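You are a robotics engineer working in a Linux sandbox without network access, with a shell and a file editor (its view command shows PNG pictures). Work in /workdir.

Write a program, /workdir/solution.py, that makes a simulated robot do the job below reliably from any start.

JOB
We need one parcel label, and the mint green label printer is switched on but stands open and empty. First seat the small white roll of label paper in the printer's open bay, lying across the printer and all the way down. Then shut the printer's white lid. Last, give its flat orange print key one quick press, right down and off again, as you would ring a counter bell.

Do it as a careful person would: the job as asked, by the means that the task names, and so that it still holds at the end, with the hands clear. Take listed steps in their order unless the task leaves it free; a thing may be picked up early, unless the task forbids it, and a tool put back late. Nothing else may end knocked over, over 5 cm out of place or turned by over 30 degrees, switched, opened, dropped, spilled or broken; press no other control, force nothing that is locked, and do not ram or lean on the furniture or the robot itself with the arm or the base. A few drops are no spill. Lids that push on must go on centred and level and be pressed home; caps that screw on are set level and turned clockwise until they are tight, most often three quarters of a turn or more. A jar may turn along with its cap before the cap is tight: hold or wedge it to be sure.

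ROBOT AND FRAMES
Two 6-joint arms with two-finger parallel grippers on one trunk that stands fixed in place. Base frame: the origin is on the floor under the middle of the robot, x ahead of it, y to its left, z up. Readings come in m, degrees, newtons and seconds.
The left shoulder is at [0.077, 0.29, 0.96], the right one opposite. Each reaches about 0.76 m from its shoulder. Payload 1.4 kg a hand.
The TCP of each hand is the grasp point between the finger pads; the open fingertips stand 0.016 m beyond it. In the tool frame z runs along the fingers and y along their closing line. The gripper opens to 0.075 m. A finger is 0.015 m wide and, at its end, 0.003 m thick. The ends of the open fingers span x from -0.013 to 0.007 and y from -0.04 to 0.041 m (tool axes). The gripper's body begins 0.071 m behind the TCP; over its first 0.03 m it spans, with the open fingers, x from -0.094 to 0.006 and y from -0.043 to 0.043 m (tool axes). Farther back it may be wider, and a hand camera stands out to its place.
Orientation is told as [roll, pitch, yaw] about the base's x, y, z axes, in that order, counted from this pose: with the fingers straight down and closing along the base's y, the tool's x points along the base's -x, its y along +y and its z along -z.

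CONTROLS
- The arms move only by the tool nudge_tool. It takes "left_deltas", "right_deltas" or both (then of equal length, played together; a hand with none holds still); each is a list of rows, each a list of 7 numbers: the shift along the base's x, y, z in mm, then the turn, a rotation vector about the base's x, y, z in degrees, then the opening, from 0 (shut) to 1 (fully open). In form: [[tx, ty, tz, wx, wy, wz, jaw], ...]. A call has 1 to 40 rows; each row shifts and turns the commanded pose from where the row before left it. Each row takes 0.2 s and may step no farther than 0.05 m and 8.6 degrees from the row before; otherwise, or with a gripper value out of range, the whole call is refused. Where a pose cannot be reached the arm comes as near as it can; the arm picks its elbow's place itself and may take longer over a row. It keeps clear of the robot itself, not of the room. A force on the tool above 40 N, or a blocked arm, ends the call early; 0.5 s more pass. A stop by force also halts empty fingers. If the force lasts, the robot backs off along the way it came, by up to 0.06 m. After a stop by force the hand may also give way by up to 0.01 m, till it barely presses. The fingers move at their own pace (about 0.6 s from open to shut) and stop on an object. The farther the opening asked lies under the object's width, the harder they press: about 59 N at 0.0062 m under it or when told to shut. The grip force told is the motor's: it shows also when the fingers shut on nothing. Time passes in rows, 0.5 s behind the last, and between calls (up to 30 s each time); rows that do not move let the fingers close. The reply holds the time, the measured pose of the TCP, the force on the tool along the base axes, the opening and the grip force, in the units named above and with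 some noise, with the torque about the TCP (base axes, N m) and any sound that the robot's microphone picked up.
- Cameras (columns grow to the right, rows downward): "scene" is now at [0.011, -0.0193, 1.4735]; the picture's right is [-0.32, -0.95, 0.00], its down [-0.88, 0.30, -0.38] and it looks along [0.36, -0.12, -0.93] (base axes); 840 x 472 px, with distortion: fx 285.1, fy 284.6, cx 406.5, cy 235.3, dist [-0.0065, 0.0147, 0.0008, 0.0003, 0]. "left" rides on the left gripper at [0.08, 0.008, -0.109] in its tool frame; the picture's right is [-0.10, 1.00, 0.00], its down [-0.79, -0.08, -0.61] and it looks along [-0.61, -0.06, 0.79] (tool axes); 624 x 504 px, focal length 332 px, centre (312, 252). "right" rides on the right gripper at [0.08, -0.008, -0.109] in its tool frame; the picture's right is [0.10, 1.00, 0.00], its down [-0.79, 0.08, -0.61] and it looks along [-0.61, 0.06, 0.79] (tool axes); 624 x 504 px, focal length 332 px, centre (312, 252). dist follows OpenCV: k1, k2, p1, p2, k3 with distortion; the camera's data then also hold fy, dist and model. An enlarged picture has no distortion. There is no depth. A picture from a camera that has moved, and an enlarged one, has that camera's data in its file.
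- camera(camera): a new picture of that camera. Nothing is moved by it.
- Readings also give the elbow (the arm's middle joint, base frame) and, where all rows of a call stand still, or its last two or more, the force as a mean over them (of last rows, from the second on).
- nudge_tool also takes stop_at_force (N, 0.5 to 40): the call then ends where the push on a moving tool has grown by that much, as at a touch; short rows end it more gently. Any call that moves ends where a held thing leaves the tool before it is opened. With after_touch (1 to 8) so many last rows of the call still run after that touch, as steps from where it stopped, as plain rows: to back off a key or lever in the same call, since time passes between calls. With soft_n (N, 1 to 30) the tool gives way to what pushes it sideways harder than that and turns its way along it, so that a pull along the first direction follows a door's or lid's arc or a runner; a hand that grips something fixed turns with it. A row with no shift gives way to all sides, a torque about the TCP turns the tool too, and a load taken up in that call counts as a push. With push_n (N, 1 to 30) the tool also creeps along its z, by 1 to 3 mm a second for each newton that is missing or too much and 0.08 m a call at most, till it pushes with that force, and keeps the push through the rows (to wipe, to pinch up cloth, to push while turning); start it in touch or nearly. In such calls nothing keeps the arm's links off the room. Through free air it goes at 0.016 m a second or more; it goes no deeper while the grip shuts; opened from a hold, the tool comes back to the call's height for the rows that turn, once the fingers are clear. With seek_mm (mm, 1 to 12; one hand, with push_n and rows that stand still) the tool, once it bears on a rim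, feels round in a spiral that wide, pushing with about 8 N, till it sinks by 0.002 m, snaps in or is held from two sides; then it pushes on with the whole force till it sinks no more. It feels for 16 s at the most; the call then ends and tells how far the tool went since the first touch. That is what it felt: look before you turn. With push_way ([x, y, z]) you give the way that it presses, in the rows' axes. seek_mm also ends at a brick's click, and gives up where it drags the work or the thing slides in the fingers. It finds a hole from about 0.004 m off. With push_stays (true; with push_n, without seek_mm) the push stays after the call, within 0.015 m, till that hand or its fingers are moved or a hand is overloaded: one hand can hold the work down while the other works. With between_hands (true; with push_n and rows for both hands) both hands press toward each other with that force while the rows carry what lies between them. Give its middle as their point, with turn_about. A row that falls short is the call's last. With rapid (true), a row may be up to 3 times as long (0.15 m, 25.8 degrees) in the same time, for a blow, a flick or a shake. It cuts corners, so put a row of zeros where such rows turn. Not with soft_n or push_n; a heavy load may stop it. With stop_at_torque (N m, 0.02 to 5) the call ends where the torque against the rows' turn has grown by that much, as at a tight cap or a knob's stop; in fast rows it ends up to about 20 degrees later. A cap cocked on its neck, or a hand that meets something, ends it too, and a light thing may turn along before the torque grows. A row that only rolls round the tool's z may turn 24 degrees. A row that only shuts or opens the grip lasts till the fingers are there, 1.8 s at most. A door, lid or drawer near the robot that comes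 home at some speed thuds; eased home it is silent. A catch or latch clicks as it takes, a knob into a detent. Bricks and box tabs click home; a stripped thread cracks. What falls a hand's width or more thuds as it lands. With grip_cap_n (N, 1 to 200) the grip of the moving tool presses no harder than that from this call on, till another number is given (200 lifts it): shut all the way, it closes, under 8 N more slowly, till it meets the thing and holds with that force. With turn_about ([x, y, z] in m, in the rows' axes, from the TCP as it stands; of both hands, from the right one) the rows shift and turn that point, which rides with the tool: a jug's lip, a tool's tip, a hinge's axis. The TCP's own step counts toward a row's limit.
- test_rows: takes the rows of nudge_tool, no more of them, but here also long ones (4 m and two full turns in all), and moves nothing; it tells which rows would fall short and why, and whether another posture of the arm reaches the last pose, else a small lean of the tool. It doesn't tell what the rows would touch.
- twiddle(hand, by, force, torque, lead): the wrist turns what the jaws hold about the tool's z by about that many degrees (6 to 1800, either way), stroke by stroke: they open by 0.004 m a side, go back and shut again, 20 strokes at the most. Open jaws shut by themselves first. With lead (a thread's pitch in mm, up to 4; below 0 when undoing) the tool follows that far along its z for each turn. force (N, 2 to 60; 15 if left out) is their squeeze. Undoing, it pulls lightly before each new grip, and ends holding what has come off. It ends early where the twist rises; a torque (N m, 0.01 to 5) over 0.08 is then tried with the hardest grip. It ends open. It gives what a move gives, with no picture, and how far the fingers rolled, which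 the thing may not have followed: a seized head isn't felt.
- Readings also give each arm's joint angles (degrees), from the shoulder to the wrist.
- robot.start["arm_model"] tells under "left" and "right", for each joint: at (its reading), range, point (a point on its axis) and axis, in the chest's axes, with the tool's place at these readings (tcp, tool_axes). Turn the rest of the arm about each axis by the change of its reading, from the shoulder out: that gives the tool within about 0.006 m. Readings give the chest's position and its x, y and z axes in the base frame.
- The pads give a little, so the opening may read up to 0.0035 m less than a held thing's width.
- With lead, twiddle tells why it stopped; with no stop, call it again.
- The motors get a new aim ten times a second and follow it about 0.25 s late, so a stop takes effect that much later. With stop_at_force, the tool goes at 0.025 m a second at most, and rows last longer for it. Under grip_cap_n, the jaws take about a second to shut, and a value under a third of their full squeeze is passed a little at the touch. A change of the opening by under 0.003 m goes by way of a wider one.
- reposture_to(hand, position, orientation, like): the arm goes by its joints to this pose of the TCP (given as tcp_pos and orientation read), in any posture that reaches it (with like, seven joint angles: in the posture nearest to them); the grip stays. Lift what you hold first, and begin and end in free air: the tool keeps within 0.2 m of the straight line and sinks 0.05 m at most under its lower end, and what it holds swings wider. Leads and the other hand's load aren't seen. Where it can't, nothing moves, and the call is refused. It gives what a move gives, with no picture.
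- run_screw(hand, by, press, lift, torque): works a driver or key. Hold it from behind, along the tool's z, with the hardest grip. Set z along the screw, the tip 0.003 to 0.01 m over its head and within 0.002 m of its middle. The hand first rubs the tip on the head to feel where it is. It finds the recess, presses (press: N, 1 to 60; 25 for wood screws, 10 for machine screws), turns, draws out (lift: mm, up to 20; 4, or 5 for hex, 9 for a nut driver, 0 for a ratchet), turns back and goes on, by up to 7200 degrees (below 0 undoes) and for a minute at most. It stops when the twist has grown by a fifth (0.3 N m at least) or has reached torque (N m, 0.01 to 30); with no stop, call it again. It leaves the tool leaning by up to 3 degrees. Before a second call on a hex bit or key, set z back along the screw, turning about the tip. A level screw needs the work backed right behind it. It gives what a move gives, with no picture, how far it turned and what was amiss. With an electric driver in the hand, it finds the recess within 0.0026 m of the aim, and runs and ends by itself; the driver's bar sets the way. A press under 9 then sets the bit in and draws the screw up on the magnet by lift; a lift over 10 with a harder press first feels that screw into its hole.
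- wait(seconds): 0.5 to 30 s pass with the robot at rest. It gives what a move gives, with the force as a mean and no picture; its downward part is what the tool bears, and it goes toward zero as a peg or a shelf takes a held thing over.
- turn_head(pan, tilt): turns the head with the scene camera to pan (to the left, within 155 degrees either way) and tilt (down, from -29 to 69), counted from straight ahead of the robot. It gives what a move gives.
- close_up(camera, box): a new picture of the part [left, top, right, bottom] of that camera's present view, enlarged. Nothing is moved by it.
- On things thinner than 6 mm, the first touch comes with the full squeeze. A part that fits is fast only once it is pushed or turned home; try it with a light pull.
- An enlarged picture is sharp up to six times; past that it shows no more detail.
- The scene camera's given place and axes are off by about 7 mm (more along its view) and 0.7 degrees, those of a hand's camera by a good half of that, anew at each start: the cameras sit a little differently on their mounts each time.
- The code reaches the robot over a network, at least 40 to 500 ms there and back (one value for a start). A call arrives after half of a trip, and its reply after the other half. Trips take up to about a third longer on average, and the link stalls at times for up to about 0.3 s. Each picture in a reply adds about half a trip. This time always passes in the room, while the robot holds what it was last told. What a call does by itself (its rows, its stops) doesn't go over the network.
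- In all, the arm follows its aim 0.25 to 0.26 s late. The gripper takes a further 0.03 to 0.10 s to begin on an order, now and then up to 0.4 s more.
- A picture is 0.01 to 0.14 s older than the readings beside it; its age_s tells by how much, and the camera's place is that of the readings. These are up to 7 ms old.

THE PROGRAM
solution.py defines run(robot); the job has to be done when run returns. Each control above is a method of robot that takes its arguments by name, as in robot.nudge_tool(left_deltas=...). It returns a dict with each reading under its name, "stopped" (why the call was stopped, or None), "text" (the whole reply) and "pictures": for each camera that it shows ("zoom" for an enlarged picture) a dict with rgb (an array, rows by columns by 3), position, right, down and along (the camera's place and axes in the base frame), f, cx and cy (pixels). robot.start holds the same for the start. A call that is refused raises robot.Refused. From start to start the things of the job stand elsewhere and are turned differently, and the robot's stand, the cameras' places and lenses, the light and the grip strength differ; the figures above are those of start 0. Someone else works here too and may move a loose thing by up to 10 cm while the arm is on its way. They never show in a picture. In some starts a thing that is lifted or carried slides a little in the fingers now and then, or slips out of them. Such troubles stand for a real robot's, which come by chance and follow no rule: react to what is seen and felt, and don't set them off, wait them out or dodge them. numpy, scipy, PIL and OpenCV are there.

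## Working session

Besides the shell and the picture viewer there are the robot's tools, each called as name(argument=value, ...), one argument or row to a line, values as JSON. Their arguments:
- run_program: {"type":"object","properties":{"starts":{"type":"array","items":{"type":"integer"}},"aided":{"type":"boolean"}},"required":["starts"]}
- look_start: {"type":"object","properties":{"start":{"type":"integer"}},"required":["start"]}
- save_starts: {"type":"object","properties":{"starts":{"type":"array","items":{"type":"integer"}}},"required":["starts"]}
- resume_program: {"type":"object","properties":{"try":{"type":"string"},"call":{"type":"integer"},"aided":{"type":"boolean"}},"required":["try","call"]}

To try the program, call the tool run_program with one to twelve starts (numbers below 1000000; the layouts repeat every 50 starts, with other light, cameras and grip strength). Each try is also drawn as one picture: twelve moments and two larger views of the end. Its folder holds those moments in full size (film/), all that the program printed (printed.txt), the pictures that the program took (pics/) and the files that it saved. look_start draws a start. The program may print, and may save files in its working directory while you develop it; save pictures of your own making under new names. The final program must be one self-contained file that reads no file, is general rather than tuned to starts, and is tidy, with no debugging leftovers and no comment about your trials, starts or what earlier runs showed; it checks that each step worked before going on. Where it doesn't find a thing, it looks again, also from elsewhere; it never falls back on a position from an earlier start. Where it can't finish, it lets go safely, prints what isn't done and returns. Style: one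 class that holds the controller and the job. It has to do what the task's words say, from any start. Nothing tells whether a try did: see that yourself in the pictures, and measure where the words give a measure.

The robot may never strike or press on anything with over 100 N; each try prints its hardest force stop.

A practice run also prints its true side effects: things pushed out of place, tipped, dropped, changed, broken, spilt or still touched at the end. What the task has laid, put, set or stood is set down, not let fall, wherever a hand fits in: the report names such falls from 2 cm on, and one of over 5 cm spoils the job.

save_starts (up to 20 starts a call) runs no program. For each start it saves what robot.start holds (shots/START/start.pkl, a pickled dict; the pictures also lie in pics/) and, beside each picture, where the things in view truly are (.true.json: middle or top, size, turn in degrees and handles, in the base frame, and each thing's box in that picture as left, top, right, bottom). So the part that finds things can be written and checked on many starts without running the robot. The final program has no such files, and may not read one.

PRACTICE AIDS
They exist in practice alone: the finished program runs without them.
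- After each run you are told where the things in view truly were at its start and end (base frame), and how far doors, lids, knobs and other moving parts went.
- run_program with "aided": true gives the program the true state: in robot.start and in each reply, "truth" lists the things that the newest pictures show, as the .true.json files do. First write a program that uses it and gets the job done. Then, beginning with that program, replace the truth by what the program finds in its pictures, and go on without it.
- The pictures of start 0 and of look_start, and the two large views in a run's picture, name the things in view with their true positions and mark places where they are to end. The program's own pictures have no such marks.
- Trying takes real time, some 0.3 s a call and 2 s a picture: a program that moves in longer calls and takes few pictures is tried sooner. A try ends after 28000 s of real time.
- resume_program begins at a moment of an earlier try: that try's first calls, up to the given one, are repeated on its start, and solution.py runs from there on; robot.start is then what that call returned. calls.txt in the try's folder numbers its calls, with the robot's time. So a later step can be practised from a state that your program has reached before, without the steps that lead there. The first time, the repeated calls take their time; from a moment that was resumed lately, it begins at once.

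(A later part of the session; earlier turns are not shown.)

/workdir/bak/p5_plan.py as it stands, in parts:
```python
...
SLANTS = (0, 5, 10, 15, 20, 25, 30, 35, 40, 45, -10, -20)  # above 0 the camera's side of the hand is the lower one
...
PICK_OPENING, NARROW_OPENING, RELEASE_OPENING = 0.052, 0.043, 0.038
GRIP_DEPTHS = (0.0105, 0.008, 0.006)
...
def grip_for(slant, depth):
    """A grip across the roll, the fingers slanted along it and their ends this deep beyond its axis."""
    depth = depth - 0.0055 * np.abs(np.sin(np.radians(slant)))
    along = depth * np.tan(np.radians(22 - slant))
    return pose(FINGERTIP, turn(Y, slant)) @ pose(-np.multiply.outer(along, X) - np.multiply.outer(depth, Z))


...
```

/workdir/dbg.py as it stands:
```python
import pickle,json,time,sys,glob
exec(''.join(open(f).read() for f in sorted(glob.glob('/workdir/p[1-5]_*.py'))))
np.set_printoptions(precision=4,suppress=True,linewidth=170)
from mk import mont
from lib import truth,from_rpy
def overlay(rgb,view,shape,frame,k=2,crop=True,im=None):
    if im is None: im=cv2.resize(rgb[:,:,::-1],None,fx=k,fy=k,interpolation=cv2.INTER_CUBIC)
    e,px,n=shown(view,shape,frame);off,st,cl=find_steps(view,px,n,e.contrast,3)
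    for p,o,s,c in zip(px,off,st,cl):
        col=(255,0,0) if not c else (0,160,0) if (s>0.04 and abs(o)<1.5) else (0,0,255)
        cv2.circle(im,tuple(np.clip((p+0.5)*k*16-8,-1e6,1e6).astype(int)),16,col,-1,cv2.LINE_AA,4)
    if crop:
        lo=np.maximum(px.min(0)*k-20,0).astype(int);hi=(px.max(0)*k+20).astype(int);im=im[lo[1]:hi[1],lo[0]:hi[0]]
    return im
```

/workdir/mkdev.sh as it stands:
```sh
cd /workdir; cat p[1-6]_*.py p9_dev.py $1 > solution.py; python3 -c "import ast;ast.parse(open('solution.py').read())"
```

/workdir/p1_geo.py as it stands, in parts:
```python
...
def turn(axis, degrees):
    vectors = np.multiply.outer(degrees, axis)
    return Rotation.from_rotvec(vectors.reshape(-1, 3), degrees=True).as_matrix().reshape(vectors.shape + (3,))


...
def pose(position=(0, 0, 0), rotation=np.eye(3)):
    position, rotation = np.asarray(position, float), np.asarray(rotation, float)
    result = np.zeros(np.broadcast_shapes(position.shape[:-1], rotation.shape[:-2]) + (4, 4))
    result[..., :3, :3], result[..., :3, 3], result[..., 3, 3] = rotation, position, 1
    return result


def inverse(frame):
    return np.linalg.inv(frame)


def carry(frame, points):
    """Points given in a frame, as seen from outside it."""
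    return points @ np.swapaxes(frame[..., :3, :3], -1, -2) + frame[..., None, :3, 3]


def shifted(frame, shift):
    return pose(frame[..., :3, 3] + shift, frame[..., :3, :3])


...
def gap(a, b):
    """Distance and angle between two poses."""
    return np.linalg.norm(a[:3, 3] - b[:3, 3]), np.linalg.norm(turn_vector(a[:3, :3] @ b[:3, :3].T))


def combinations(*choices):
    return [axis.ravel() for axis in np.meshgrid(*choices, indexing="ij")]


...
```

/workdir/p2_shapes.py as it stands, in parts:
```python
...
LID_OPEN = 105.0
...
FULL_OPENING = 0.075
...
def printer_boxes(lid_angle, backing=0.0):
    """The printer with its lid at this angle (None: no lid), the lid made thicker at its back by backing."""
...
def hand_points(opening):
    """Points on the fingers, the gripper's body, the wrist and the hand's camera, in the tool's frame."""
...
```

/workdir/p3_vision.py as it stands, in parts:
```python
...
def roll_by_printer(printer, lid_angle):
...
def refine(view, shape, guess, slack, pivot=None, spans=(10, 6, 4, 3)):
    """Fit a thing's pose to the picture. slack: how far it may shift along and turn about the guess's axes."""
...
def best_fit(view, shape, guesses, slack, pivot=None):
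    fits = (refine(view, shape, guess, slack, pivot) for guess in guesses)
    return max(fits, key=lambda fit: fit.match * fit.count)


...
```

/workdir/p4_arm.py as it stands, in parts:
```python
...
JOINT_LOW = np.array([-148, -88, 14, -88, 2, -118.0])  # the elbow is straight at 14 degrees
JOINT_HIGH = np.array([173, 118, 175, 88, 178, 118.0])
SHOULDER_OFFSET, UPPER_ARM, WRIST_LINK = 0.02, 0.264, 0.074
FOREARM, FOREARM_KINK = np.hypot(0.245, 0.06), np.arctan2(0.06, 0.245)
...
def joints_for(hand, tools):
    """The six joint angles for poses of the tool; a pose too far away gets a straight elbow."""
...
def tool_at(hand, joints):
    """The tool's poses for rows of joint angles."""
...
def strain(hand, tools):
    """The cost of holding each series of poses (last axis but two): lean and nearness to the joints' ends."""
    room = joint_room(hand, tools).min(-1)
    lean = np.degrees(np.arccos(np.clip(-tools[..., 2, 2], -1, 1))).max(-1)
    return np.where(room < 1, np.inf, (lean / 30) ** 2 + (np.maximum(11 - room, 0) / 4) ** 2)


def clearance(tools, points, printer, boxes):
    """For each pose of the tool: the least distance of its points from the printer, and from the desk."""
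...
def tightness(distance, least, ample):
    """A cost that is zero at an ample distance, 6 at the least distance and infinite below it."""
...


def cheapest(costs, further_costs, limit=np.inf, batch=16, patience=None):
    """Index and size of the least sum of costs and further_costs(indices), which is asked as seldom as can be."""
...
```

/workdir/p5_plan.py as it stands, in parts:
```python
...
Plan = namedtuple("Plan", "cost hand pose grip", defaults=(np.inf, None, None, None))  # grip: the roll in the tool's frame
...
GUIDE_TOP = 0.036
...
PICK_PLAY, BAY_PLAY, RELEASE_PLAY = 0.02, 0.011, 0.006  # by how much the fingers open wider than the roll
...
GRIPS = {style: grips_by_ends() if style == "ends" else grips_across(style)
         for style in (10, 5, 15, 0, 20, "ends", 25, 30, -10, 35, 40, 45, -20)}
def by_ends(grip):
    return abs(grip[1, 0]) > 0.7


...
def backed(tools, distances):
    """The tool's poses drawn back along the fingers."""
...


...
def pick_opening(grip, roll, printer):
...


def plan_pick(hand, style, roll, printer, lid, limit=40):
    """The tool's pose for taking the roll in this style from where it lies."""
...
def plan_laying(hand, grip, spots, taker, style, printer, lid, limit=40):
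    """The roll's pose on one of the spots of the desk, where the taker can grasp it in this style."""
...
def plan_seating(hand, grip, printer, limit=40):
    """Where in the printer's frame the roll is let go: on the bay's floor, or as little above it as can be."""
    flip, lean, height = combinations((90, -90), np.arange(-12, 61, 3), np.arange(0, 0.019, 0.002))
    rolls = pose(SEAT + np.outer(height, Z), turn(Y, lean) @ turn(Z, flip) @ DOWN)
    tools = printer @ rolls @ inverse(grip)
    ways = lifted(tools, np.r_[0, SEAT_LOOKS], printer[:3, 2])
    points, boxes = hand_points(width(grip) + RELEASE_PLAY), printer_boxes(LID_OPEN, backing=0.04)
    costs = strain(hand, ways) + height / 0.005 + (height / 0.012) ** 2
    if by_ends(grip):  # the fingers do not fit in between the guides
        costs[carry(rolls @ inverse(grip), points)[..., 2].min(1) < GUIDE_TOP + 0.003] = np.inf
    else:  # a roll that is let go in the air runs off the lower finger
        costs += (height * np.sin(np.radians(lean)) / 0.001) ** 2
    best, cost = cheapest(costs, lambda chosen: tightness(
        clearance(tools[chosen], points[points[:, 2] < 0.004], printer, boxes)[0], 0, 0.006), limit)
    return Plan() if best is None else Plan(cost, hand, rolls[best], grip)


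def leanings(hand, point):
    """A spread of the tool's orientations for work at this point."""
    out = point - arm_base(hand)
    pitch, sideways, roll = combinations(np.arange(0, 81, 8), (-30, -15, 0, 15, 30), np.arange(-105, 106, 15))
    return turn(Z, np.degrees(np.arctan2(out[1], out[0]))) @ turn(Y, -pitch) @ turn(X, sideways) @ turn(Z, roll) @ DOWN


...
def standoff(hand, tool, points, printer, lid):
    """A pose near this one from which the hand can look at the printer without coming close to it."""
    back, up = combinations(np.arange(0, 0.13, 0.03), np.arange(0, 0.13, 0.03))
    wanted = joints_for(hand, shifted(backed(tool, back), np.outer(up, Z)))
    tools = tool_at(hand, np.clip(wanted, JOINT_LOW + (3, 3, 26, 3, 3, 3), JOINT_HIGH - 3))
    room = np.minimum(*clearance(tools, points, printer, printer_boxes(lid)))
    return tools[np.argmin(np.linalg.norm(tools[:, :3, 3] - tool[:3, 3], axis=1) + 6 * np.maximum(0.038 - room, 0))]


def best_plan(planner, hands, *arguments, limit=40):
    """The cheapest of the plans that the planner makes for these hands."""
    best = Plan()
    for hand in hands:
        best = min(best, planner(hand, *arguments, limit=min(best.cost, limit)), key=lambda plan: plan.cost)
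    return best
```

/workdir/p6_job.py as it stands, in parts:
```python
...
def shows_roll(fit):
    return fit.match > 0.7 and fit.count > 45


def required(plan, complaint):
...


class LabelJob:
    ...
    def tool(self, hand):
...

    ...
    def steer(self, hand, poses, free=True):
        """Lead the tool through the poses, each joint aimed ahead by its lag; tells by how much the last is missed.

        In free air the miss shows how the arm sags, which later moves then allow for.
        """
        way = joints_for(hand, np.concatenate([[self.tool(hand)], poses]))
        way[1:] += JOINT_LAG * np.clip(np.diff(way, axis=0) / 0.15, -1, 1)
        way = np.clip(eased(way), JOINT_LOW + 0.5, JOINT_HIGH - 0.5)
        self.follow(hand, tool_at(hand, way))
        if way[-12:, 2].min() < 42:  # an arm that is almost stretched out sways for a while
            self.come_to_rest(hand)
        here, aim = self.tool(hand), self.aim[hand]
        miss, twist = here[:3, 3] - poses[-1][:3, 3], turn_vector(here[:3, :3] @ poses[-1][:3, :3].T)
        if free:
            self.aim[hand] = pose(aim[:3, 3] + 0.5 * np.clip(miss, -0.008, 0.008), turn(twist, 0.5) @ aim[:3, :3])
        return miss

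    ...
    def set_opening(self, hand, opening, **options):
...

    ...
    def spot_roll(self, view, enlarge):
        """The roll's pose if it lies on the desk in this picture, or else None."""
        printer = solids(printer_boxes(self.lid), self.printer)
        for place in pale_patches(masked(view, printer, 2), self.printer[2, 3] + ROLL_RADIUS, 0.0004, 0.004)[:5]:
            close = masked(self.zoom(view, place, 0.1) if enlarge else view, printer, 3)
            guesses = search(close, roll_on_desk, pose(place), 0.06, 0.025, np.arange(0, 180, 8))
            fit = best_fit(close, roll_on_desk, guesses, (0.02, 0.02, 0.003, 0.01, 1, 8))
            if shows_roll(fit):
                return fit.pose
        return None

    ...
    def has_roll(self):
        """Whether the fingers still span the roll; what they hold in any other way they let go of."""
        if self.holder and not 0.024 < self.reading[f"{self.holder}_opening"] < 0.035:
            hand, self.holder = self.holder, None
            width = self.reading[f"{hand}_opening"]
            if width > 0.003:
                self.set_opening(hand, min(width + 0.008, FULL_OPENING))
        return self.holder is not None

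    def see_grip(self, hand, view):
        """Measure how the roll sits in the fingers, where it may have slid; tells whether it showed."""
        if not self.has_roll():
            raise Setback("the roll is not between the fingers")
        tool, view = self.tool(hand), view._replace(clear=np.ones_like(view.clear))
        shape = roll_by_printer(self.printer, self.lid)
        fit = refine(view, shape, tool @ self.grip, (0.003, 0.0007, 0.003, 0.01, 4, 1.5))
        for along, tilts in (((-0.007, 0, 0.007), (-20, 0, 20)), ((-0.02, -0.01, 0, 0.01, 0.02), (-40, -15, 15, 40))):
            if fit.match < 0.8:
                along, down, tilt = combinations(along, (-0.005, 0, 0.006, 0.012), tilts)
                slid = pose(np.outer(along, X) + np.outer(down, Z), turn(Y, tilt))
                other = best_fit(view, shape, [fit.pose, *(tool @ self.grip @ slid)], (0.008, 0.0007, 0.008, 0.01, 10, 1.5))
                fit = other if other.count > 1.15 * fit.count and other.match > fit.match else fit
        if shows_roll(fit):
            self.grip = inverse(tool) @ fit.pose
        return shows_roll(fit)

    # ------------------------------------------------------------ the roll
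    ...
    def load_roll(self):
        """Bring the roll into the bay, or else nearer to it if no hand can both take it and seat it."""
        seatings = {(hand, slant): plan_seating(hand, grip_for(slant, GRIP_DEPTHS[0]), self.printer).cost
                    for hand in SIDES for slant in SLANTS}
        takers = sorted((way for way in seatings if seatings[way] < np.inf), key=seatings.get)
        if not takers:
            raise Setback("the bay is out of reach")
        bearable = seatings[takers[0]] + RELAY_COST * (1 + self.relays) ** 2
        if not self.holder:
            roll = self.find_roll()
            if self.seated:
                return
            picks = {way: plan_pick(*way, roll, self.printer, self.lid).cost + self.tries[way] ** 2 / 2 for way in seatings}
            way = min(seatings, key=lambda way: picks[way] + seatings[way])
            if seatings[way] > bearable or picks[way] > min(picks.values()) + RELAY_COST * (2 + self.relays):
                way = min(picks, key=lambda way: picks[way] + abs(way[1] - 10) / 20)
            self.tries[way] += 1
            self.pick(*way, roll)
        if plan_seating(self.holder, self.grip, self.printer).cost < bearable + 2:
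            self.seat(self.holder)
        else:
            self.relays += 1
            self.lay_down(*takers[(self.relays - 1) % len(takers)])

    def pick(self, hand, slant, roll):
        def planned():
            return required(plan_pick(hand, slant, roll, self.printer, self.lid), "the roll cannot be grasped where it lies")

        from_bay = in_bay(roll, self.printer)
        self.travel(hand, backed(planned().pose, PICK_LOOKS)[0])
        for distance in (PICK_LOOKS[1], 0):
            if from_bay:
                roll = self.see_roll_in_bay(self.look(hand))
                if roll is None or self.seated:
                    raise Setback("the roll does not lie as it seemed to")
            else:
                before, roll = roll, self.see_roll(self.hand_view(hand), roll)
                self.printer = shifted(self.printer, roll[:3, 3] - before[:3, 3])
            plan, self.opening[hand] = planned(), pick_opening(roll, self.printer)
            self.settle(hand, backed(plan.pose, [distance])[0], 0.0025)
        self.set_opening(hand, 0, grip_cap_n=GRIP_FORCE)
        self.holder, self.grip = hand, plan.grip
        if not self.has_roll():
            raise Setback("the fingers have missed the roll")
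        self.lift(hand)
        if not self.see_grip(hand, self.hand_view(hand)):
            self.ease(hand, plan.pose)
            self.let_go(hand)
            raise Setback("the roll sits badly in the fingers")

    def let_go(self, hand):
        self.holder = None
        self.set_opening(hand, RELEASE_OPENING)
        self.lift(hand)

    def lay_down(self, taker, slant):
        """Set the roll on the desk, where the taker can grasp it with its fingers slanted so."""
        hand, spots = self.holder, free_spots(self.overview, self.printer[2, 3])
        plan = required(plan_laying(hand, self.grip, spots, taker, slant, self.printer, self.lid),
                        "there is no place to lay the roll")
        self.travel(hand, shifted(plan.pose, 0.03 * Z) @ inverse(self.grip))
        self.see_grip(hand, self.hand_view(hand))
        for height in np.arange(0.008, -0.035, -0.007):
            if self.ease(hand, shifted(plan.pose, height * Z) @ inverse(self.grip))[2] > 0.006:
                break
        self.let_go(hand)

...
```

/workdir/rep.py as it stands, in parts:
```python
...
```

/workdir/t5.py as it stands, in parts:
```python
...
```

```bash
cd /workdir && python3 - <<'EOF'
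s=open('p5_plan.py').read()
old=s[s.index('    points, boxes = hand_points(width(grip) + RELEASE_PLAY)'):s.index('def leanings(')]
new='''    points, boxes = hand_points(width(grip) + RELEASE_PLAY), printer_boxes(LID_OPEN, backing=0.04)
    ends = points[:, 2] > 0.004
    costs = strain(hand, ways) + height / 0.005 + (height / 0.012) ** 2
    if by_ends(grip):  # the fingers do not fit in between the guides
        costs[carry(rolls @ inverse(grip), points[ends])[..., 2].min(1) < GUIDE_TOP + 0.003] = np.inf
    else:  # a roll that is let go in the air runs off the lower finger
        costs += (height * np.sin(np.radians(lean)) / 0.001) ** 2
    best, cost = cheapest(costs, lambda chosen: tightness(
        np.minimum(*clearance(tools[chosen], points[~ends], printer, boxes)), 0, 0.006), limit)
    return Plan() if best is None else Plan(cost, hand, rolls[best], grip)


'''
s=s.replace(old,new)
open('p5_plan.py','w').write(s)

s=open('p6_job.py').read()
s=s.replace('''        if self.holder and not 0.024 < self.reading[f"{self.holder}_opening"] < 0.035:
            hand, self.holder = self.holder, None
            width = self.reading[f"{hand}_opening"]
            if width > 0.003:
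                self.set_opening(hand, min(width + 0.008, FULL_OPENING))
''','''        if self.holder and not -0.008 < self.reading[f"{self.holder}_opening"] - width(self.grip) < 0.003:
            hand, self.holder = self.holder, None
            opening = self.reading[f"{hand}_opening"]
            if opening > 0.003:
                self.set_opening(hand, min(opening + 0.008, FULL_OPENING))
''')
old=s[s.index('        shape = roll_by_printer(self.printer, self.lid)\n        fit = refine(view, shape, tool @ self.grip'):s.index('        if shows_roll(fit):\n            self.grip')]
new='''        shape = roll_by_printer(self.printer, self.lid)
        sideways, tilting = (Y, 0 * Y) if by_ends(self.grip) else (X, Y)  # the ways in which the fingers let it slide
        slack = np.r_[0.003 * (sideways + Z), 4 * tilting]
        least = (0.0007, 0.0007, 0.0007, 0.01, 1.5, 1.5)
        fit = refine(view, shape, tool @ self.grip, np.maximum(slack, least))
        for shifts, tilts in (((-0.007, 0, 0.007), (-20, 0, 20)), ((-0.02, -0.01, 0, 0.01, 0.02), (-40, -15, 15, 40))):
            if fit.match < 0.8:
                shift, down, tilt = combinations(shifts, (-0.005, 0, 0.006, 0.012), tilts if tilting.any() else [0])
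                slid = pose(np.outer(shift, sideways) + np.outer(down, Z), turn(tilting, tilt))
                other = best_fit(view, shape, [fit.pose, *(tool @ self.grip @ slid)], np.maximum(2.6 * slack, least))
                fit = other if other.count > 1.15 * fit.count and other.match > fit.match else fit
'''
s=s.replace(old,new)
s=s.replace('''        seatings = {(hand, slant): plan_seating(hand, grip_for(slant, GRIP_DEPTHS[0]), self.printer).cost
                    for hand in SIDES for slant in SLANTS}''','''        seatings = {(hand, style): plan_seating(hand, GRIPS[style][0], self.printer).cost for hand in SIDES for style in GRIPS}''')
s=s.replace("way = min(picks, key=lambda way: picks[way] + abs(way[1] - 10) / 20)","way = min(picks, key=lambda way: picks[way] + list(GRIPS).index(way[1]) / 8)")
s=s.replace('''    def pick(self, hand, slant, roll):
        def planned():
            return required(plan_pick(hand, slant, roll,''','''    def pick(self, hand, style, roll):
        def planned():
            return required(plan_pick(hand, style, roll,''')
s=s.replace('''                self.printer = shifted(self.printer, roll[:3, 3] - before[:3, 3])
            plan, self.opening[hand] = planned(), pick_opening(roll, self.printer)
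''','''                if gap(before, roll)[0] < 0.025:  # no more than the cameras differ by, so it holds for the printer too
                    self.printer = shifted(self.printer, roll[:3, 3] - before[:3, 3])
            plan = planned()
            self.opening[hand] = pick_opening(plan.grip, roll, self.printer)
''')
s=s.replace("self.set_opening(hand, RELEASE_OPENING)","self.set_opening(hand, width(self.grip) + RELEASE_PLAY)")
s=s.replace('''    def lay_down(self, taker, slant):
        """Set the roll on the desk, where the taker can grasp it with its fingers slanted so."""''','''    def lay_down(self, taker, style):
        """Set the roll on the desk, where the taker can grasp it in this style."""''')
s=s.replace("plan_laying(hand, self.grip, spots, taker, slant,","plan_laying(hand, self.grip, spots, taker, style,")
open('p6_job.py','w').write(s)
EOF
grep -n "slant\|GRIP_DEPTHS\|_OPENING" p5_plan.py p6_job.py | grep -v FULL_OPENING; python3 t5.py | awk '{print $1,$2,$3,$4,$18,$32,$33,$34,$35,$36,$37}' | sed -n '2,41p' | paste - - ; cat runs/027_start30/dev.txt | sed -n '/== shut_lid/,/== tap_key/p' | cut -c1-260 | head -40
```

```text
p5_plan.py:32:def grips_across(slant):
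p5_plan.py:33:    """Grips on the roll's mantle, the fingers slanted along it; above 0 the camera's side is the lower one."""
p5_plan.py:34:    depth = np.array([0.0105, 0.008, 0.006]) - 0.0055 * abs(np.sin(np.radians(slant)))
p5_plan.py:35:    along = depth * np.tan(np.radians(22 - slant))
p5_plan.py:36:    return pose(FINGERTIP, turn(Y, slant)) @ pose(-np.outer(along, X) - np.outer(depth, Z))
0 0.55 0.03 39 . . l 25 h0 l3 e54	1 0.55 -0.11 62 . . r 25 h0 l3 e61
2 0.53 0.04 17 . . l 25 h0 l3 e55	3 0.53 0.09 -64 7 . l 20 h0 l3 e57
4 0.44 0.15 -17 3 . l 0 h0 l3 e88	5 0.61 -0.00 -84 . . r 40 h6 l3 e51
6 0.53 0.13 -79 3 . l 15 h0 l3 e64	7 0.50 0.02 -56 . . r 20 h0 l3 e56
8 0.46 0.14 129 4 . l 0 h0 l3 e83	9 0.67 0.01 -170 10 8 r ends h14 l54 e49
10 0.40 -0.01 -25 3 3 l 0 h0 l3 e65	11 0.58 0.08 -81 . . l 30 h0 l3 e55
12 0.48 -0.09 112 5 3 r 5 h0 l3 e61	13 0.62 0.03 125 6 . r 45 h8 l3 e51
14 0.47 0.05 105 4 . l 5 h0 l3 e62	15 0.48 0.15 51 3 . l 0 h0 l3 e61
16 0.50 -0.05 97 5 6 r 15 h0 l3 e59	17 0.50 0.19 -71 3 . l 5 h0 l3 e67
18 0.48 0.08 -125 3 4 l 5 h0 l3 e60	19 0.46 0.10 -39 3 . l 0 h0 l3 e77
20 0.49 0.14 -150 4 5 l 0 h0 l3 e64	21 0.47 -0.02 -17 . 3 r 15 h0 l3 e63
22 0.56 -0.03 50 . . l 35 h4 l3 e59	23 0.50 0.07 -157 4 5 l 10 h0 l3 e61
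24 0.60 -0.05 -164 11 5 r ends h12 l36 e61	25 0.49 0.07 31 3 . l 10 h0 l3 e60
26 0.61 0.09 -117 . 9 l 30 h0 l3 e54	27 0.52 0.20 150 4 . l 0 h0 l3 e70
28 0.58 0.01 -69 . . r 35 h4 l3 e55	29 0.46 0.03 -31 3 . l 0 h0 l3 e57
30 0.60 0.13 116 5 . l 30 h0 l3 e57	31 0.55 -0.01 -22 . . r 30 h0 l3 e51
32 0.50 0.11 99 4 . l 5 h0 l3 e61	33 0.70 -0.01 -161 . 9 r ends h14 l57 e50
34 0.52 0.12 -13 3 . l 0 h0 l-0 e59	35 0.47 0.09 -52 3 . l 0 h0 l3 e61
36 0.52 0.24 -95 3 . l 5 h0 l3 e64	37 0.61 0.10 139 5 . l ends h12 l33 e57
38 0.45 0.10 2 3 . l 0 h0 l3 e70	39 0.50 0.19 -43 3 . l 0 h0 l3 e63
== shut_lid
  t117.7 r n39 d [ 295  555 -124] Fz -0.6 op 0.0748 e 26   miss [-2.4  0.5 -2.8]
view 22 right 0.98 <0.70/310> printer [613.3 154.1 775.2] y116.8 [ 2.9 -4.5] tip [ 2.6 63.6 95.5]
  t121.8 r n1 d [0 0 0] Fz -3.0 op 0.0631 e 27 stopped in row 1 (right hand): the force on the tool passed its limit at 40 N (the reading 
!! Setback: the arm was stopped on its way.
  t130.5 r n39 d [-280 -543  159] Fz 1.2 op 0.0001 e 92   miss [ 9.2  4.9 20.3]
  t131.7 r n1 d [0 0 0] Fz 0.8 op 0.0743 e 92  
view 23 head 
view 24 zoom  <0.81/619> head printer [599.7 128.9 755.7] y116.8 [0. 0.] lid 105.0
== shut_lid
  t141.6 r n39 d [ 292  553 -127] Fz -1.5 op 0.0743 e 90  ['right hand out of reach, approached as far as the arm can: row 1 (row 1: joint 4 at its end (1 is at the shoul']
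!! Setback: the arm was stopped on its way.
view 25 head 
view 26 zoom  <0.81/621> head printer [599.7 128.9 755.7] y116.8 [0. 0.] lid 105.0
== shut_lid
  t159.7 r n39 d [ 282  551 -149] Fz -0.2 op 0.0743 e 32   miss [-3.3  2.5 -0.4]
view 27 right 0.99 <0.74/339> printer [607.6 150.2 773. ] y116.8 [ 3.  -4.4] tip [ 6.5 56.3 99.6]
  t166.0 r n1 d [0 0 0] Fz 0.0 op 0.0 e 32  
  t178.6 r n54 d [ 58 -72  33] Fz -2.7 op 0.0 e 57   miss [ -6.7   1.2 -22.5]
  t182.0 r n2 d [  6   1 -36] Fz 1.2 op 0.0 e 60   miss [2.3 0.6 3.5]
  t187.0 r n21 d [-44  93 -46] Fz 1.7 op 0.0 e 54  ['heard: click'] miss [ 4.4 -1.6  8. ]
  t188.5 r n4 d [-20  -6  53] Fz -0.7 op 0.0 e 66   miss [-0.1 -2.  -0. ]
  t193.7 r n22 d [-292 -572  122] Fz -0.4 op 0.0 e 99   miss [1.2 0.1 1.7]
  t195.0 r n1 d [0 0 0] Fz 0.2 op 0.0751 e 99  
view 28 head 
view 29 zoom  <0.78/370> head printer [598.6 128.3 757.1] y116.9 [0. 0.] lid 0.0
== tap_key
```

```bash
cd /workdir && python3 - <<'EOF'
s=open('p5_plan.py').read()
old=s[s.index('    back, up = combinations(np.arange(0, 0.13, 0.03), np.arange(0, 0.13, 0.03))'):s.index('def best_plan(')]
new='''    back, up = combinations(np.arange(0, 0.19, 0.03), np.arange(0, 0.13, 0.03))
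    joints = np.clip(joints_for(hand, shifted(backed(tool, back), np.outer(up, Z))), JOINT_LOW + 3, JOINT_HIGH - 3)
    tools = tool_at(hand, joints)
    room = np.minimum(*clearance(tools, points, printer, printer_boxes(lid)))
    return tools[np.argmin(np.linalg.norm(tools[:, :3, 3] - tool[:3, 3], axis=1) + 6 * np.maximum(0.038 - room, 0)
                           + 0.02 * np.maximum(EASY_ELBOW - joints[:, 2], 0))]


'''
s=s.replace(old,new)
open('p5_plan.py','w').write(s)
s=open('p4_arm.py').read()
s=s.replace('''SHOULDER_OFFSET, UPPER_ARM''','''EASY_ELBOW = 42  # with a straighter elbow the arm sways for a while after each move
SHOULDER_OFFSET, UPPER_ARM''',1)
open('p4_arm.py','w').write(s)
s=open('p6_job.py').read()
s=s.replace("if way[-12:, 2].min() < 42:  # an arm that is almost stretched out sways for a while","if way[-12:, 2].min() < EASY_ELBOW:")
open('p6_job.py','w').write(s)
EOF
sh mkdev.sh && python3 -c "import solution"
```

```text
(no output)
```

run_program(
  starts=[9,24,33,37],
  aided=true,
)

```text
start 9: the program ran to its end; ended at 423 s after 204 calls; force stops 0; side effects: none; picture: runs/028_start9/film.png
truly, at the start (base frame, m): thermal label roll middle [0.486, -0.279, 0.766], turned 141.0 degrees; printer roll lid middle [0.721, 0.023, 0.846], turned to 105.0 degrees (shut 0.0, open 105.0); print key middle [0.598, -0.028, 0.813], slid to -0.0 (shut 0.0, open 0.002); printer power switch middle [0.605, 0.014, 0.813], slid to 0.012 (shut 0.0, open 0.012); label printer middle [0.611, 0.003, 0.779], turned -80.0 degrees
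truly, at the end (base frame, m): thermal label roll middle [0.671, 0.012, 0.778], turned 100.0 degrees; printer roll lid middle [0.67, 0.014, 0.802], turned to -0.0 degrees (shut 0.0, open 105.0); print key middle [0.598, -0.028, 0.814], slid to -0.0 (shut 0.0, open 0.002)
truly, parts that move: printer roll lid turns from 0 (shut) to 105 (open) degrees: 105 at the start, -0 to 105 on the way, -0 at the end; print key slides from 0 (shut) to 2 (open) mm: -0 at the start, -0 to -0 on the way, -0 at the end; printer power switch slides from 0 (shut) to 12 (open) mm: 12 at the start, 12 to 12 on the way, 12 at the end; wax warmer switch slides from 0 (shut) to 12 (open) mm: 0 at the start, 0 to 0 on the way, 0 at the end

start 24: the program ran to its end; ended at 368 s after 192 calls; force stops 0; side effects: none; picture: runs/028_start24/film.png
truly, at the start (base frame, m): thermal label roll middle [0.532, -0.196, 0.766], turned 12.0 degrees; printer roll bay top [0.604, -0.046, 0.762], turned -74.0 degrees; printer roll lid middle [0.655, -0.032, 0.846], turned to 105.0 degrees (shut 0.0, open 105.0); print key middle [0.537, -0.094, 0.813], slid to -0.0 (shut 0.0, open 0.002); printer power switch middle [0.541, -0.052, 0.813], slid to 0.012 (shut 0.0, open 0.012); label printer middle [0.548, -0.062, 0.779], turned -74.0 degrees
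truly, at the end (base frame, m): thermal label roll middle [0.607, -0.048, 0.778], turned 106.0 degrees; printer roll bay top [0.604, -0.046, 0.762], turned -74.0 degrees; printer roll lid middle [0.605, -0.046, 0.802], turned to -0.0 degrees (shut 0.0, open 105.0); print key middle [0.537, -0.094, 0.814], slid to -0.0 (shut 0.0, open 0.002)
truly, parts that move: printer roll lid turns from 0 (shut) to 105 (open) degrees: 105 at the start, -0 to 105 on the way, -0 at the end; print key slides from 0 (shut) to 2 (open) mm: -0 at the start, -0 to -0 on the way, -0 at the end; printer power switch slides from 0 (shut) to 12 (open) mm: 12 at the start, 12 to 12 on the way, 12 at the end

start 33: the program ran to its end; ended at 304 s after 137 calls; force stops 0; side effects: none; picture: runs/028_start33/film.png
truly, at the start (base frame, m): thermal label roll middle [0.45, -0.079, 0.766], turned 74.0 degrees; printer roll bay top [0.697, -0.01, 0.762], turned -71.0 degrees; printer roll lid middle [0.747, 0.008, 0.846], turned to 105.0 degrees (shut 0.0, open 105.0); print key middle [0.634, -0.061, 0.813], slid to -0.0 (shut 0.0, open 0.002); printer power switch middle [0.635, -0.019, 0.813], slid to 0.012 (shut 0.0, open 0.012); label printer middle [0.642, -0.029, 0.779], turned -71.0 degrees
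truly, at the end (base frame, m): thermal label roll middle [0.695, -0.011, 0.778], turned 109.0 degrees; printer roll bay top [0.697, -0.01, 0.762], turned -71.0 degrees; printer roll lid middle [0.699, -0.009, 0.802], turned to -0.0 degrees (shut 0.0, open 105.0); print key middle [0.634, -0.061, 0.814], slid to -0.0 (shut 0.0, open 0.002)
truly, parts that move: printer roll lid turns from 0 (shut) to 105 (open) degrees: 105 at the start, -0 to 105 on the way, -0 at the end; print key slides from 0 (shut) to 2 (open) mm: -0 at the start, -0 to -0 on the way, -0 at the end; printer power switch slides from 0 (shut) to 12 (open) mm: 12 at the start, 12 to 12 on the way, 12 at the end; wax warmer switch slides from 0 (shut) to 12 (open) mm: 0 at the start, 0 to 0 on the way, 0 at the end

start 37: the program ran to its end; ended at 248 s after 114 calls; force stops 0; side effects: none; picture: runs/028_start37/film.png
truly, at the start (base frame, m): thermal label roll middle [0.492, -0.242, 0.766], turned -92.0 degrees; printer roll bay top [0.611, 0.097, 0.762], turned -131.0 degrees; printer roll lid middle [0.652, 0.063, 0.846], turned to 105.0 degrees (shut 0.0, open 105.0); print key middle [0.535, 0.126, 0.813], slid to -0.0 (shut 0.0, open 0.002); printer power switch middle [0.572, 0.146, 0.813], slid to 0.012 (shut 0.0, open 0.012); label printer middle [0.567, 0.135, 0.779], turned -131.0 degrees
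truly, at the end (base frame, m): printer roll bay top [0.611, 0.097, 0.762], turned -130.0 degrees; printer roll lid middle [0.612, 0.096, 0.802], turned to -0.0 degrees (shut 0.0, open 105.0); print key middle [0.535, 0.126, 0.814], slid to -0.0 (shut 0.0, open 0.002)
truly, parts that move: printer roll lid turns from 0 (shut) to 105 (open) degrees: 105 at the start, -0 to 105 on the way, -0 at the end; print key slides from 0 (shut) to 2 (open) mm: -0 at the start, -0 to -0 on the way, -0 at the end; printer power switch slides from 0 (shut) to 12 (open) mm: 12 at the start, 12 to 12 on the way, 12 at the end; wax warmer switch slides from 0 (shut) to 12 (open) mm: 0 at the start, 0 to 0 on the way, 0 at the end
```

```bash
cd /workdir && python3 rep.py 028 | cut -c1-900; sed -n '/== pick/,/== shut_lid/p' runs/028_start9/dev.txt | cut -c1-230 | head -120
```

```text
9 t422.6 pickRends seatR [the printer is not where it was.] seatR [the printer is not where it was.] seatR UNSEEN [the printer is not where it was.] seatR [the printer is not where it was.] seatR <thud> STOP(left) [the arm was stopped on its way.] pickRends seatR STOP(left) [the arm was stopped on its way.] pickRends seatR [the printer is not where it was.] seatR [the printer is not where it was.] seatR [the printer is not where it was.] seatR [the printer is not where it was.] seatR [the printer is not where it was.] seatR UNSEEN UNSEEN UNSEEN [the roll has not settled in its seat.] peer_at BAY [-2. -0.2 28.8] [-2.1 -4.4] True true [-1.8 1.3 28. ] shut_lid <click> tap_key <click> peer_at INK 0.167
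24 t368.2 pickRends REACH [the arm was stopped on its way.] pickRends REACH [the arm was stopped on its way.] pickRends REACH [the arm was stopped on its way.] pickRends REACH [the arm was stopped on its way.] pickR10 lay_downRends pickRends [the roll is not where it was.] pickR5 lay_downLends [there is no place to lay the roll.] lay_downL45 pickL45 seatL [the roll does not go in between its guides.] seatL BAY [-2.5 1.6 28.9] [-0.3 0. ] True true [-2.3 2.7 28. ] shut_lid <click> tap_key <click> peer_at INK 0.1603
33 t304.0 pickRends [the roll is not where it was.] pickRends seatR UNSEEN UNSEEN [the printer is not where it was.] seatR UNSEEN [the printer is not where it was.] seatR [the printer is not where it was.] seatR UNSEEN UNSEEN UNSEEN [the roll has not settled in its seat.] peer_at BAY [ 2. -0.1 27.9] [0.1 0.2] True true [ 1.9 -0.7 28. ] shut_lid shut_lid <click> tap_key <click> peer_at INK 0.178
37 t247.8 pickR10 [the roll is not where it was.] pickR5 lay_downLends pickLends seatL [the printer is not where it was.] seatL [the printer is not where it was.] seatL UNSEEN [the roll has not settled in its seat.] peer_at BAY [ 1.1 -0.9 28.4] [ 0. -0.3] True true [ 1.3 -1.5 28. ] shut_lid <click> tap_key <click> peer_at INK 0.0498
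== pick right ends
  t16.6 r n12 d [ 241  153 -134] Fz 0.3 op 0.0749 e 65   miss [0.9 0.2 0.9]
view 3 right 0.98 <0.99/77> roll [ 481.7 -280.8  764.8] y143.2 [ 2.3 -0.1]
  t18.6 r n5 d [-10  10 -55] Fz 1.4 op 0.0719 e 75   miss [-0.2 -0.8  0.5]
view 4 right 0.99 <0.99/77> roll [ 484.2 -279.2  763.6] y143.5 [ 2.5 -0. ]
  t20.5 r n4 d [  2   2 -36] Fz 2.0 op 0.0719 e 76   miss [-0.7 -0.2 -2.1]
  t22.1 r n1 d [0 0 0] Fz 1.0 op 0.0522 e 77  
  t23.4 r n4 d [ 5  0 51] Fz -3.1 op 0.0522 e 74   miss [-1.4 -0.2 -1.3]
view 5 right 0.99 grip [ 1.4  0.3 14.9] y90.2 [-1.1  0. ]
    ROLL [231.9 255.3  54.6] [39.9  1.4] 
== seat right
  t27.4 r n15 d [173 283  35] Fz 0.7 op 0.0514 e 47   miss [-1.  -1.1 -1.5]
view 6 right 0.99 <0.35/96> <0.83/229> printer [675.9  -0.5 738.8] y-168.2 [3.  2.8] grip [ 3.3  0.3 17.9] y89.6 [-0.7 -0. ]
    ROLL [  8.3  -5.3 112.2] [-2.8  1.5] 
  t30.8 r n3 d [  7  -4 -30] Fz 1.7 op 0.0514 e 51   miss [-0.5  4.5  4.8]
view 7 right 0.99 printer [676.4   1.5 738.6] y-168.3 [3.1 2.9] grip [ 3.3  0.2 17.9] y89.6 [-0.5 -0. ]
    ROLL [ 0.7 -2.4 82.1] [-0. -0.] 
  t32.3 r n3 d [ -2  -4 -32] Fz 1.2 op 0.0514 e 52   miss [-1.6 -1.4 -5.7]
view 8 right 0.99
!! Setback: the printer is not where it was.
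  t34.0 r n4 d [ 2  5 57] Fz -2.1 op 0.0514 e 50   miss [-0.1 -0.8 -3.7]
  t39.3 r n22 d [-415 -445  150] Fz 2.5 op 0.0514 e 98   miss [3.1 0.  5.7]
view 9 head 
view 10 zoom  <0.91/695> head printer [674.2   0.2 748.5] y-170.9 [0. 0.] lid 104.0
== seat right
  t53.1 r n22 d [ 410  438 -137] Fz 0.0 op 0.0515 e 44   miss [-1.  -0.5  1.7]
view 11 right 0.99 <0.45/128> <0.75/218> printer [674.1   1.  739.1] y-168.0 [2.8 2.6] grip [ 4.4  0.2 22.8] y89.6 [-0.2 -0. ]
    ROLL [  3.5   6.3 111.2] [-2.9  2.5] 
  t56.3 r n3 d [  0   5 -34] Fz 0.4 op 0.0515 e 46   miss [ 2.5 -2.6  2.8]
view 12 right 0.99 printer [675.2   3.2 738.7] y-168.0 [3.  2.7] grip [ 4.3  0.1 22.9] y89.7 [-0.1 -0. ]
    ROLL [-0.1  5.3 80. ] [-0.6  0.5] 
  t57.6 r n2 d [ -4   3 -31] Fz 0.5 op 0.0515 e 48   miss [-1.7 -0.1 -4.2]
view 13 right 0.99
!! Setback: the printer is not where it was.
  t59.2 r n4 d [ 3  2 58] Fz -2.3 op 0.0515 e 44   miss [-0.3  1.2 -7.4]
  t64.5 r n23 d [-411 -448  146] Fz 0.6 op 0.0515 e 99   miss [1.2 2.5 5.8]
view 14 head 
view 15 zoom  <0.91/738> head printer [674.2   0.2 748.5] y-170.9 [0. 0.] lid 104.0
== seat right
  t78.9 r n22 d [ 408  436 -135] Fz 0.0 op 0.0515 e 48   miss [-4.2 -1.   1.3]
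view 16 right 0.99 <0.35/108> <0.80/229> printer [673.2   2.2 737.9] y-167.9 [2.9 2.5] <0.91/71> grip [ 7.7  0.1 26.3] y89.9 [ 0. -0.]
    ROLL [  8.9   7.1 108.4] [-2.7  2.3] 
  t82.4 r n3 d [  3   7 -32] Fz 0.1 op 0.0515 e 47   miss [ 1.3 -1.5 -0.4]
view 17 right 0.99 printer [675.1   4.4 738.9] y-168.0 [3.  2.6] grip [ 7.6  0.1 26.4] y89.8 [ 0. -0.]
    ROLL [ 1.3  3.4 75.3] [-0.2  0.2] 
  t83.7 r n2 d [ -3   2 -28] Fz 1.1 op 0.0515 e 48   miss [ 1.1 -1.1  0.3]
view 18 right 0.99 printer [675.8   5.2 738.6] y-168.1 [3.  2.8] grip [ 7.6  0.1 26.4] y89.8 [ 0. -0.] UNSEEN
    ROLL [-0.2  2.2 57.6] [-0.   0.1] 
  t84.7 r n1 d [1 3 3] Fz 0.8 op 0.0515 e 48   miss [-0.3  0.4 -0.2]
view 19 right 0.99 <0.69/76>
!! Setback: the printer is not where it was.
  t87.2 r n4 d [ 3  2 56] Fz -2.6 op 0.0515 e 44   miss [ 1.2 -0.4 -3.6]
  t92.4 r n23 d [-413 -449  135] Fz -0.3 op 0.0514 e 100   miss [1.6 1.3 2.5]
view 20 head 
view 21 zoom  <0.90/693> head printer [674.2   0.2 748.4] y-170.9 [0. 0.] lid 104.0
== seat right
  t107.0 r n22 d [ 407  437 -103] Fz -0.9 op 0.0508 e 42   miss [-3.2  1.7  0.1]
view 22 right 0.99 <0.77/144> printer [673.1   0.3 738.4] y-167.5 [2.9 2.2] grip [ 9.9  0.1 30.4] y89.9 [ 0.1 -0. ]
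    ROLL [  6.8   3.2 133.5] [-3.   2.3] 
  t109.6 r n4 d [  2   3 -57] Fz -0.1 op 0.0508 e 50   miss [ 1.  -0.3  4.2]
view 23 right 0.99 printer [675.2   2.1 738.9] y-168.0 [2.9 2.6] grip [10.   0.  30.4] y90.0 [ 0.1 -0. ]
    ROLL [ 1.6  2.5 80.6] [0.2 0.4] 
  t110.8 r n2 d [  0   3 -28] Fz 1.4 op 0.0508 e 50   miss [-0.9 -0.8 -4.2]
view 24 right 0.99
!! Setback: the printer is not where it was.
  t112.5 r n4 d [ 1  2 54] Fz -3.1 op 0.0508 e 46   miss [ 1.  -0.9 -4.7]
  t117.6 r n22 d [-409 -444  135] Fz 0.6 op 0.0508 e 100   miss [3.  1.8 2.2]
view 25 head 
view 26 zoom  <0.90/693> head printer [673.9   0.2 748.9] y-170.9 [0. 0.] lid 103.0
== seat right
  t129.7 r n22 d [ 404  436 -100] Fz -0.4 op 0.0315 e 77 stopped in row 11 (right hand): the held thing left the tool; the commanded pose is now th ['heard: thud']
!! Setback: the arm was stopped on its way.
  t130.7 r n1 d [0 0 0] Fz 0.4 op 0.039 e 77  
  t133.1 r n9 d [-230  -62   30] Fz -0.1 op 0.039 e 99   miss [-0.9 -2.6  4. ]
  t134.1 r n1 d [0 0 0] Fz 0.7 op 0.0749 e 99  
view 27 head 
view 28 zoom  <0.88/680> head printer [674.2   0.1 748.6] y-170.9 [0. 0.] lid 103.0
view 29 zoom  <0.28/32>
view 30 zoom  <0.89/102> head roll [ 513.9 -408.9  764.8] y89.0 [-0.5  0. ]
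== pick right ends
  t146.6 r n10 d [ 253   33 -135] Fz -1.2 op 0.0749 e 64   miss [-4.9 -0.4  2.1]
view 31 right 0.99 <1.00/78> roll [ 509.1 -393.3  764.8] y92.4 [ 0.6 -0. ]
  t148.6 r n5 d [  3  18 -57] Fz 1.1 op 0.072 e 70   miss [-0.2 -0.3 -1.4]
view 32 right 0.99 <1.00/78> roll [ 512.4 -394.3  763.8] y92.9 [ 0.6 -0. ]
  t150.3 r n3 d [ 12  -3 -32] Fz 2.0 op 0.072 e 69   miss [ 0.3 -1.3  1. ]
  t151.7 r n1 d [0 0 0] Fz 0.8 op 0.0516 e 68  
  t153.1 r n4 d [ 1 -2 51] Fz -2.2 op 0.0516 e 65   miss [-0.8 -0.  -1.9]
view 33 right 0.99 grip [ 2.2  0.2 19.4] y89.9 [-0.2 -0. ]
    ROLL [221.9 379.8  54. ] [-6.4  0.4] 
== seat right
  t157.2 r n15 d [117 404  44] Fz -1.2 op 0.006 e 50 stopped in row 15 (right hand): the held thing left the tool; the commanded pose is now th 
!! Setback: the arm was stopped on its way.
  t158.1 r n1 d [0 0 0] Fz 0.1 op 0.0143 e 50  
  t163.2 r n22 d [-385 -446  100] Fz 1.1 op 0.0143 e 98   miss [ 3.9 -1.6  5.2]
  t164.3 r n1 d [0 0 0] Fz 0.1 op 0.075 e 98  
view 34 head 
view 35 zoom  <0.88/679> head printer [673.8   0.2 748.9] y-170.9 [0. 0.] lid 103.0
view 36 zoom  <0.87/99> head roll [ 655.5 -124.9  763.9] y91.7 [-0.3  0. ]
== pick right ends
  t179.0 r n17 d [ 340  314 -158] Fz 0.7 op 0.075 e 80   miss [-3.1 -0.5  3.8]
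view 37 right 0.99 <0.90/70> roll [ 648.9 -118.4  754.2] y95.6 [-1.6 -0. ]
  t181.0 r n5 d [ 29   4 -54] Fz -0.6 op 0.0719 e 72   miss [ 0.4 -0.4  0.8]
view 38 right 0.99 <0.86/67> roll [ 652.6 -119.1  755.3] y96.0 [-1.3 -0.1]
  t182.8 r n4 d [ 24   1 -28] Fz 0.4 op 0.0719 e 62   miss [0.5 0.6 0.6]
  t184.2 r n1 d [0 0 0] Fz 0.8 op 0.0515 e 61  
  t185.6 r n4 d [ 4  2 56] Fz -2.6 op 0.0515 e 58   miss [-0.3  0.4 -1.8]
view 39 right 0.99 grip [ 1.9 -0.1 19.5] y89.1 [1.1 0. ]
    ROLL [ 34.7 120.7  54.5] [-3.  -1.2] 
== seat right
  t187.9 r n7 d [  9 123  38] Fz -0.1 op 0.0515 e 48   miss [-2.9 -0.9 -2.6]
view 40 right 0.99 printer [674.8   2.3 738.9] y-167.9 [2.9 2.5] grip [ 2.  -0.2 19.2] y89.1 [1.6 0. ]
    ROLL [ 11.8   0.5 104.3] [-2.9  1.9] 
  t189.7 r n3 d [  9   1 -29] Fz 0.3 op 0.0515 e 47   miss [-0.3  2.8  5.6]
view 41 right 0.99 printer [677.5   2.5 739.2] y-168.2 [2.9 2.6] grip [ 2.  -0.2 19.3] y89.1 [1.8 0. ]
    ROLL [ 2.5 -2.9 82.4] [-0.1  0.2] 
  t191.2 r n3 d [  2  -4 -29] Fz 0.0 op 0.0515 e 47   miss [-0.5 -1.6 -2.5]
view 42 right 0.99
!! Setback: the printer is not where it was.
  t192.9 r n4 d [ 1  3 55] Fz -3.1 op 0.0515 e 43   miss [ 2.   0.3 -5. ]
  t198.2 r n23 d [-417 -443  146] Fz 0.5 op 0.0515 e 99   miss [ 2.9 -1.4  3.5]
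```

```bash
cd /workdir && cat lv.py; python3 lv.py 028_start9 6,7,8,18,19,42 0.75; sed -n '/== pick/,/== seat/p' runs/028_start24/dev.txt | cut -c1-330 | head -50
```

```text
# usage: lv.py run [view indices] -> v/lv.png
from dbg import *
run=glob.glob(f'/workdir/runs/{sys.argv[1]}*')[0]
L=pickle.load(open(run+'/log.pkl','rb'))
views=[]
for l in L:
    if l['kind']=='view': views.append((l,[]))
    elif views and l['kind'] in('printer','roll','grip','seated','head printer','head roll'): views[-1][1].append(l)
def getview(l):
    rgb=cv2.imdecode(l['rgb'],1).astype(np.float32)
    return View(l['camera'],l['focal'],l['centre'],rgb,features(rgb),cv2.imdecode(l['clear'],0))
if __name__=='__main__':
    idx=[int(a) for a in sys.argv[2].split(',')] if len(sys.argv)>2 else range(len(views))
    k=float(sys.argv[3]) if len(sys.argv)>3 else 1
    ims=[]
    for i in idx:
        l,fs=views[i];v=getview(l);rgb=v.rgb.astype(np.uint8)
        im=cv2.resize(rgb[:,:,::-1],None,fx=k,fy=k,interpolation=cv2.INTER_CUBIC)
        for f in fs:
            if f['kind'].endswith('printer'): overlay(rgb,v,printer_shape(f.get('lid',l['lid'])),f['pose'],k,False,im)
            if f['kind'] in('roll','head roll'): overlay(rgb,v,roll_on_desk,f['pose'],k,False,im)
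            if f['kind']=='seated': overlay(rgb,v,roll_by_printer(f['printer'],l['lid']),f['pose'],k,False,im)
            if f['kind']=='grip': overlay(rgb,v._replace(clear=np.ones_like(v.clear)),roll_anywhere,l['tool']@f['pose'],k,False,im)
        cv2.putText(im,str(i),(5,20),0,0.7,(0,255,255),2);ims.append(im)
    mont(ims,min(3,len(ims)) if k<=1 else min(2,len(ims)),'/workdir/v/lv.png')
== pick right ends
  t18.6 r n14 d [ 288  258 -133] Fz 0.6 op 0.0749 e 48   miss [-0.6  0.5 -1.8]
view 3 right 0.98 <1.00/78> roll [ 533.7 -193.2  766.2] y14.2 [ 0.5 -0. ]
  t22.4 r n26 d [ -5  -9 -51] Fz -0.7 op 0.072 e 68  ['right hand out of reach, approached as far as the arm can: row 13 (row 13: joint 6 at its end (1 is at the sho']
!! Setback: the arm was stopped on its way.
  t26.2 r n16 d [-253 -281  158] Fz -0.2 op 0.072 e 99   miss [1.7 1.6 3.3]
  t27.5 r n1 d [0 0 0] Fz -0.8 op 0.0749 e 99  
view 4 head 
view 5 zoom  <0.90/679> head printer [610.8 -42.  748.9] y-163.8 [0. 0.] lid 104.0
view 6 zoom  <0.87/99> head roll [ 540.1 -192.2  764.2] y12.9 [0.3 0. ]
== pick right ends
  t42.6 r n14 d [ 287  258 -135] Fz -1.0 op 0.0749 e 46   miss [0.3 2.5 4.5]
view 7 right 0.99 <1.00/78> roll [ 533.6 -193.3  765.6] y14.4 [ 0.5 -0. ]
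  t46.3 r n26 d [ -5 -10 -55] Fz 0.4 op 0.0722 e 69  ['right hand out of reach, approached as far as the arm can: row 13 (row 13: joint 6 at its end (1 is at the sho']
!! Setback: the arm was stopped on its way.
  t50.2 r n16 d [-254 -283  156] Fz 1.8 op 0.0722 e 99   miss [0.3 1.2 2.7]
  t51.5 r n1 d [0 0 0] Fz 1.4 op 0.0748 e 99  
view 8 head 
view 9 zoom  <0.90/679> head printer [610.8 -42.  748.9] y-163.8 [0. 0.] lid 104.0
view 10 zoom  <0.87/99> head roll [ 540.1 -192.2  764.2] y12.9 [0.3 0. ]
== pick right ends
  t66.3 r n14 d [ 288  258 -135] Fz -0.8 op 0.0748 e 47   miss [-0.7  1.8  4.7]
view 11 right 0.99 <1.00/78> roll [ 533.4 -193.   765.9] y14.3 [ 0.5 -0. ]
  t70.0 r n26 d [ -5  -9 -54] Fz 1.3 op 0.0722 e 68  ['right hand out of reach, approached as far as the arm can: row 13 (row 13: joint 6 at its end (1 is at the sho']
!! Setback: the arm was stopped on its way.
  t73.8 r n16 d [-253 -283  156] Fz 1.5 op 0.0722 e 99   miss [0.5 2.  2.2]
  t75.1 r n1 d [0 0 0] Fz 1.0 op 0.075 e 99  
view 12 head 
view 13 zoom  <0.90/683> head printer [610.8 -42.  748.9] y-163.8 [0. 0.] lid 104.0
view 14 zoom  <0.87/99> head roll [ 540.1 -192.2  764.2] y12.9 [0.3 0. ]
== pick right ends
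  t90.2 r n14 d [ 287  257 -134] Fz -0.5 op 0.075 e 48   miss [-1.6  1.6  1.5]
view 15 right 0.99 <1.00/78> roll [ 533.6 -193.3  765.8] y14.3 [ 0.6 -0. ]
  t93.9 r n26 d [ -4 -10 -53] Fz -0.4 op 0.0719 e 69  ['right hand out of reach, approached as far as the arm can: row 13 (row 13: joint 6 at its end (1 is at the sho']
!! Setback: the arm was stopped on its way.
  t97.8 r n16 d [-253 -281  160] Fz 0.8 op 0.0719 e 99   miss [1.1 2.9 4.5]
  t99.1 r n1 d [0 0 0] Fz 1.7 op 0.0752 e 99  
view 16 head 
view 17 zoom  <0.90/679> head printer [610.8 -42.  748.9] y-163.8 [0. 0.] lid 104.0
view 18 zoom  <0.87/99> head roll [ 540.1 -192.2  764.3] y12.9 [0.3 0. ]
== pick right 10
  t114.1 r n14 d [ 272  242 -148] Fz -0.7 op 0.0752 e 59   miss [-1.8 -1.8  5.3]
view 19 right 0.99 <0.85/96> roll [ 537.4 -193.8  765.5] y14.7 [ 2.4 -0. ]
  t116.3 r n5 d [  4   0 -58] Fz 1.8 op 0.052 e 61   miss [-0.4  0.1 -1.9]
view 20 right 0.99 <0.84/94> roll [ 534.7 -192.9  765.3] y14.9 [ 2.9 -0. ]
  t118.2 r n3 d [  3   3 -34] Fz -0.3 op 0.052 e 64   miss [-1.3  0.7 -2.3]
  t119.8 r n1 d [0 0 0] Fz 1.1 op 0.0305 e 64  
  t121.2 r n4 d [ 5  1 53] Fz -3.1 op 0.0305 e 60   miss [-0.8  0.1 -2.5]
view 21 right 0.99 grip [-2.7  0.2  3.9] y0.0 [-7.9  0. ]
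    ROLL [112.1 123.3  53.2] [57.3 -1.4] true [111.5 124.1  52. ]
```

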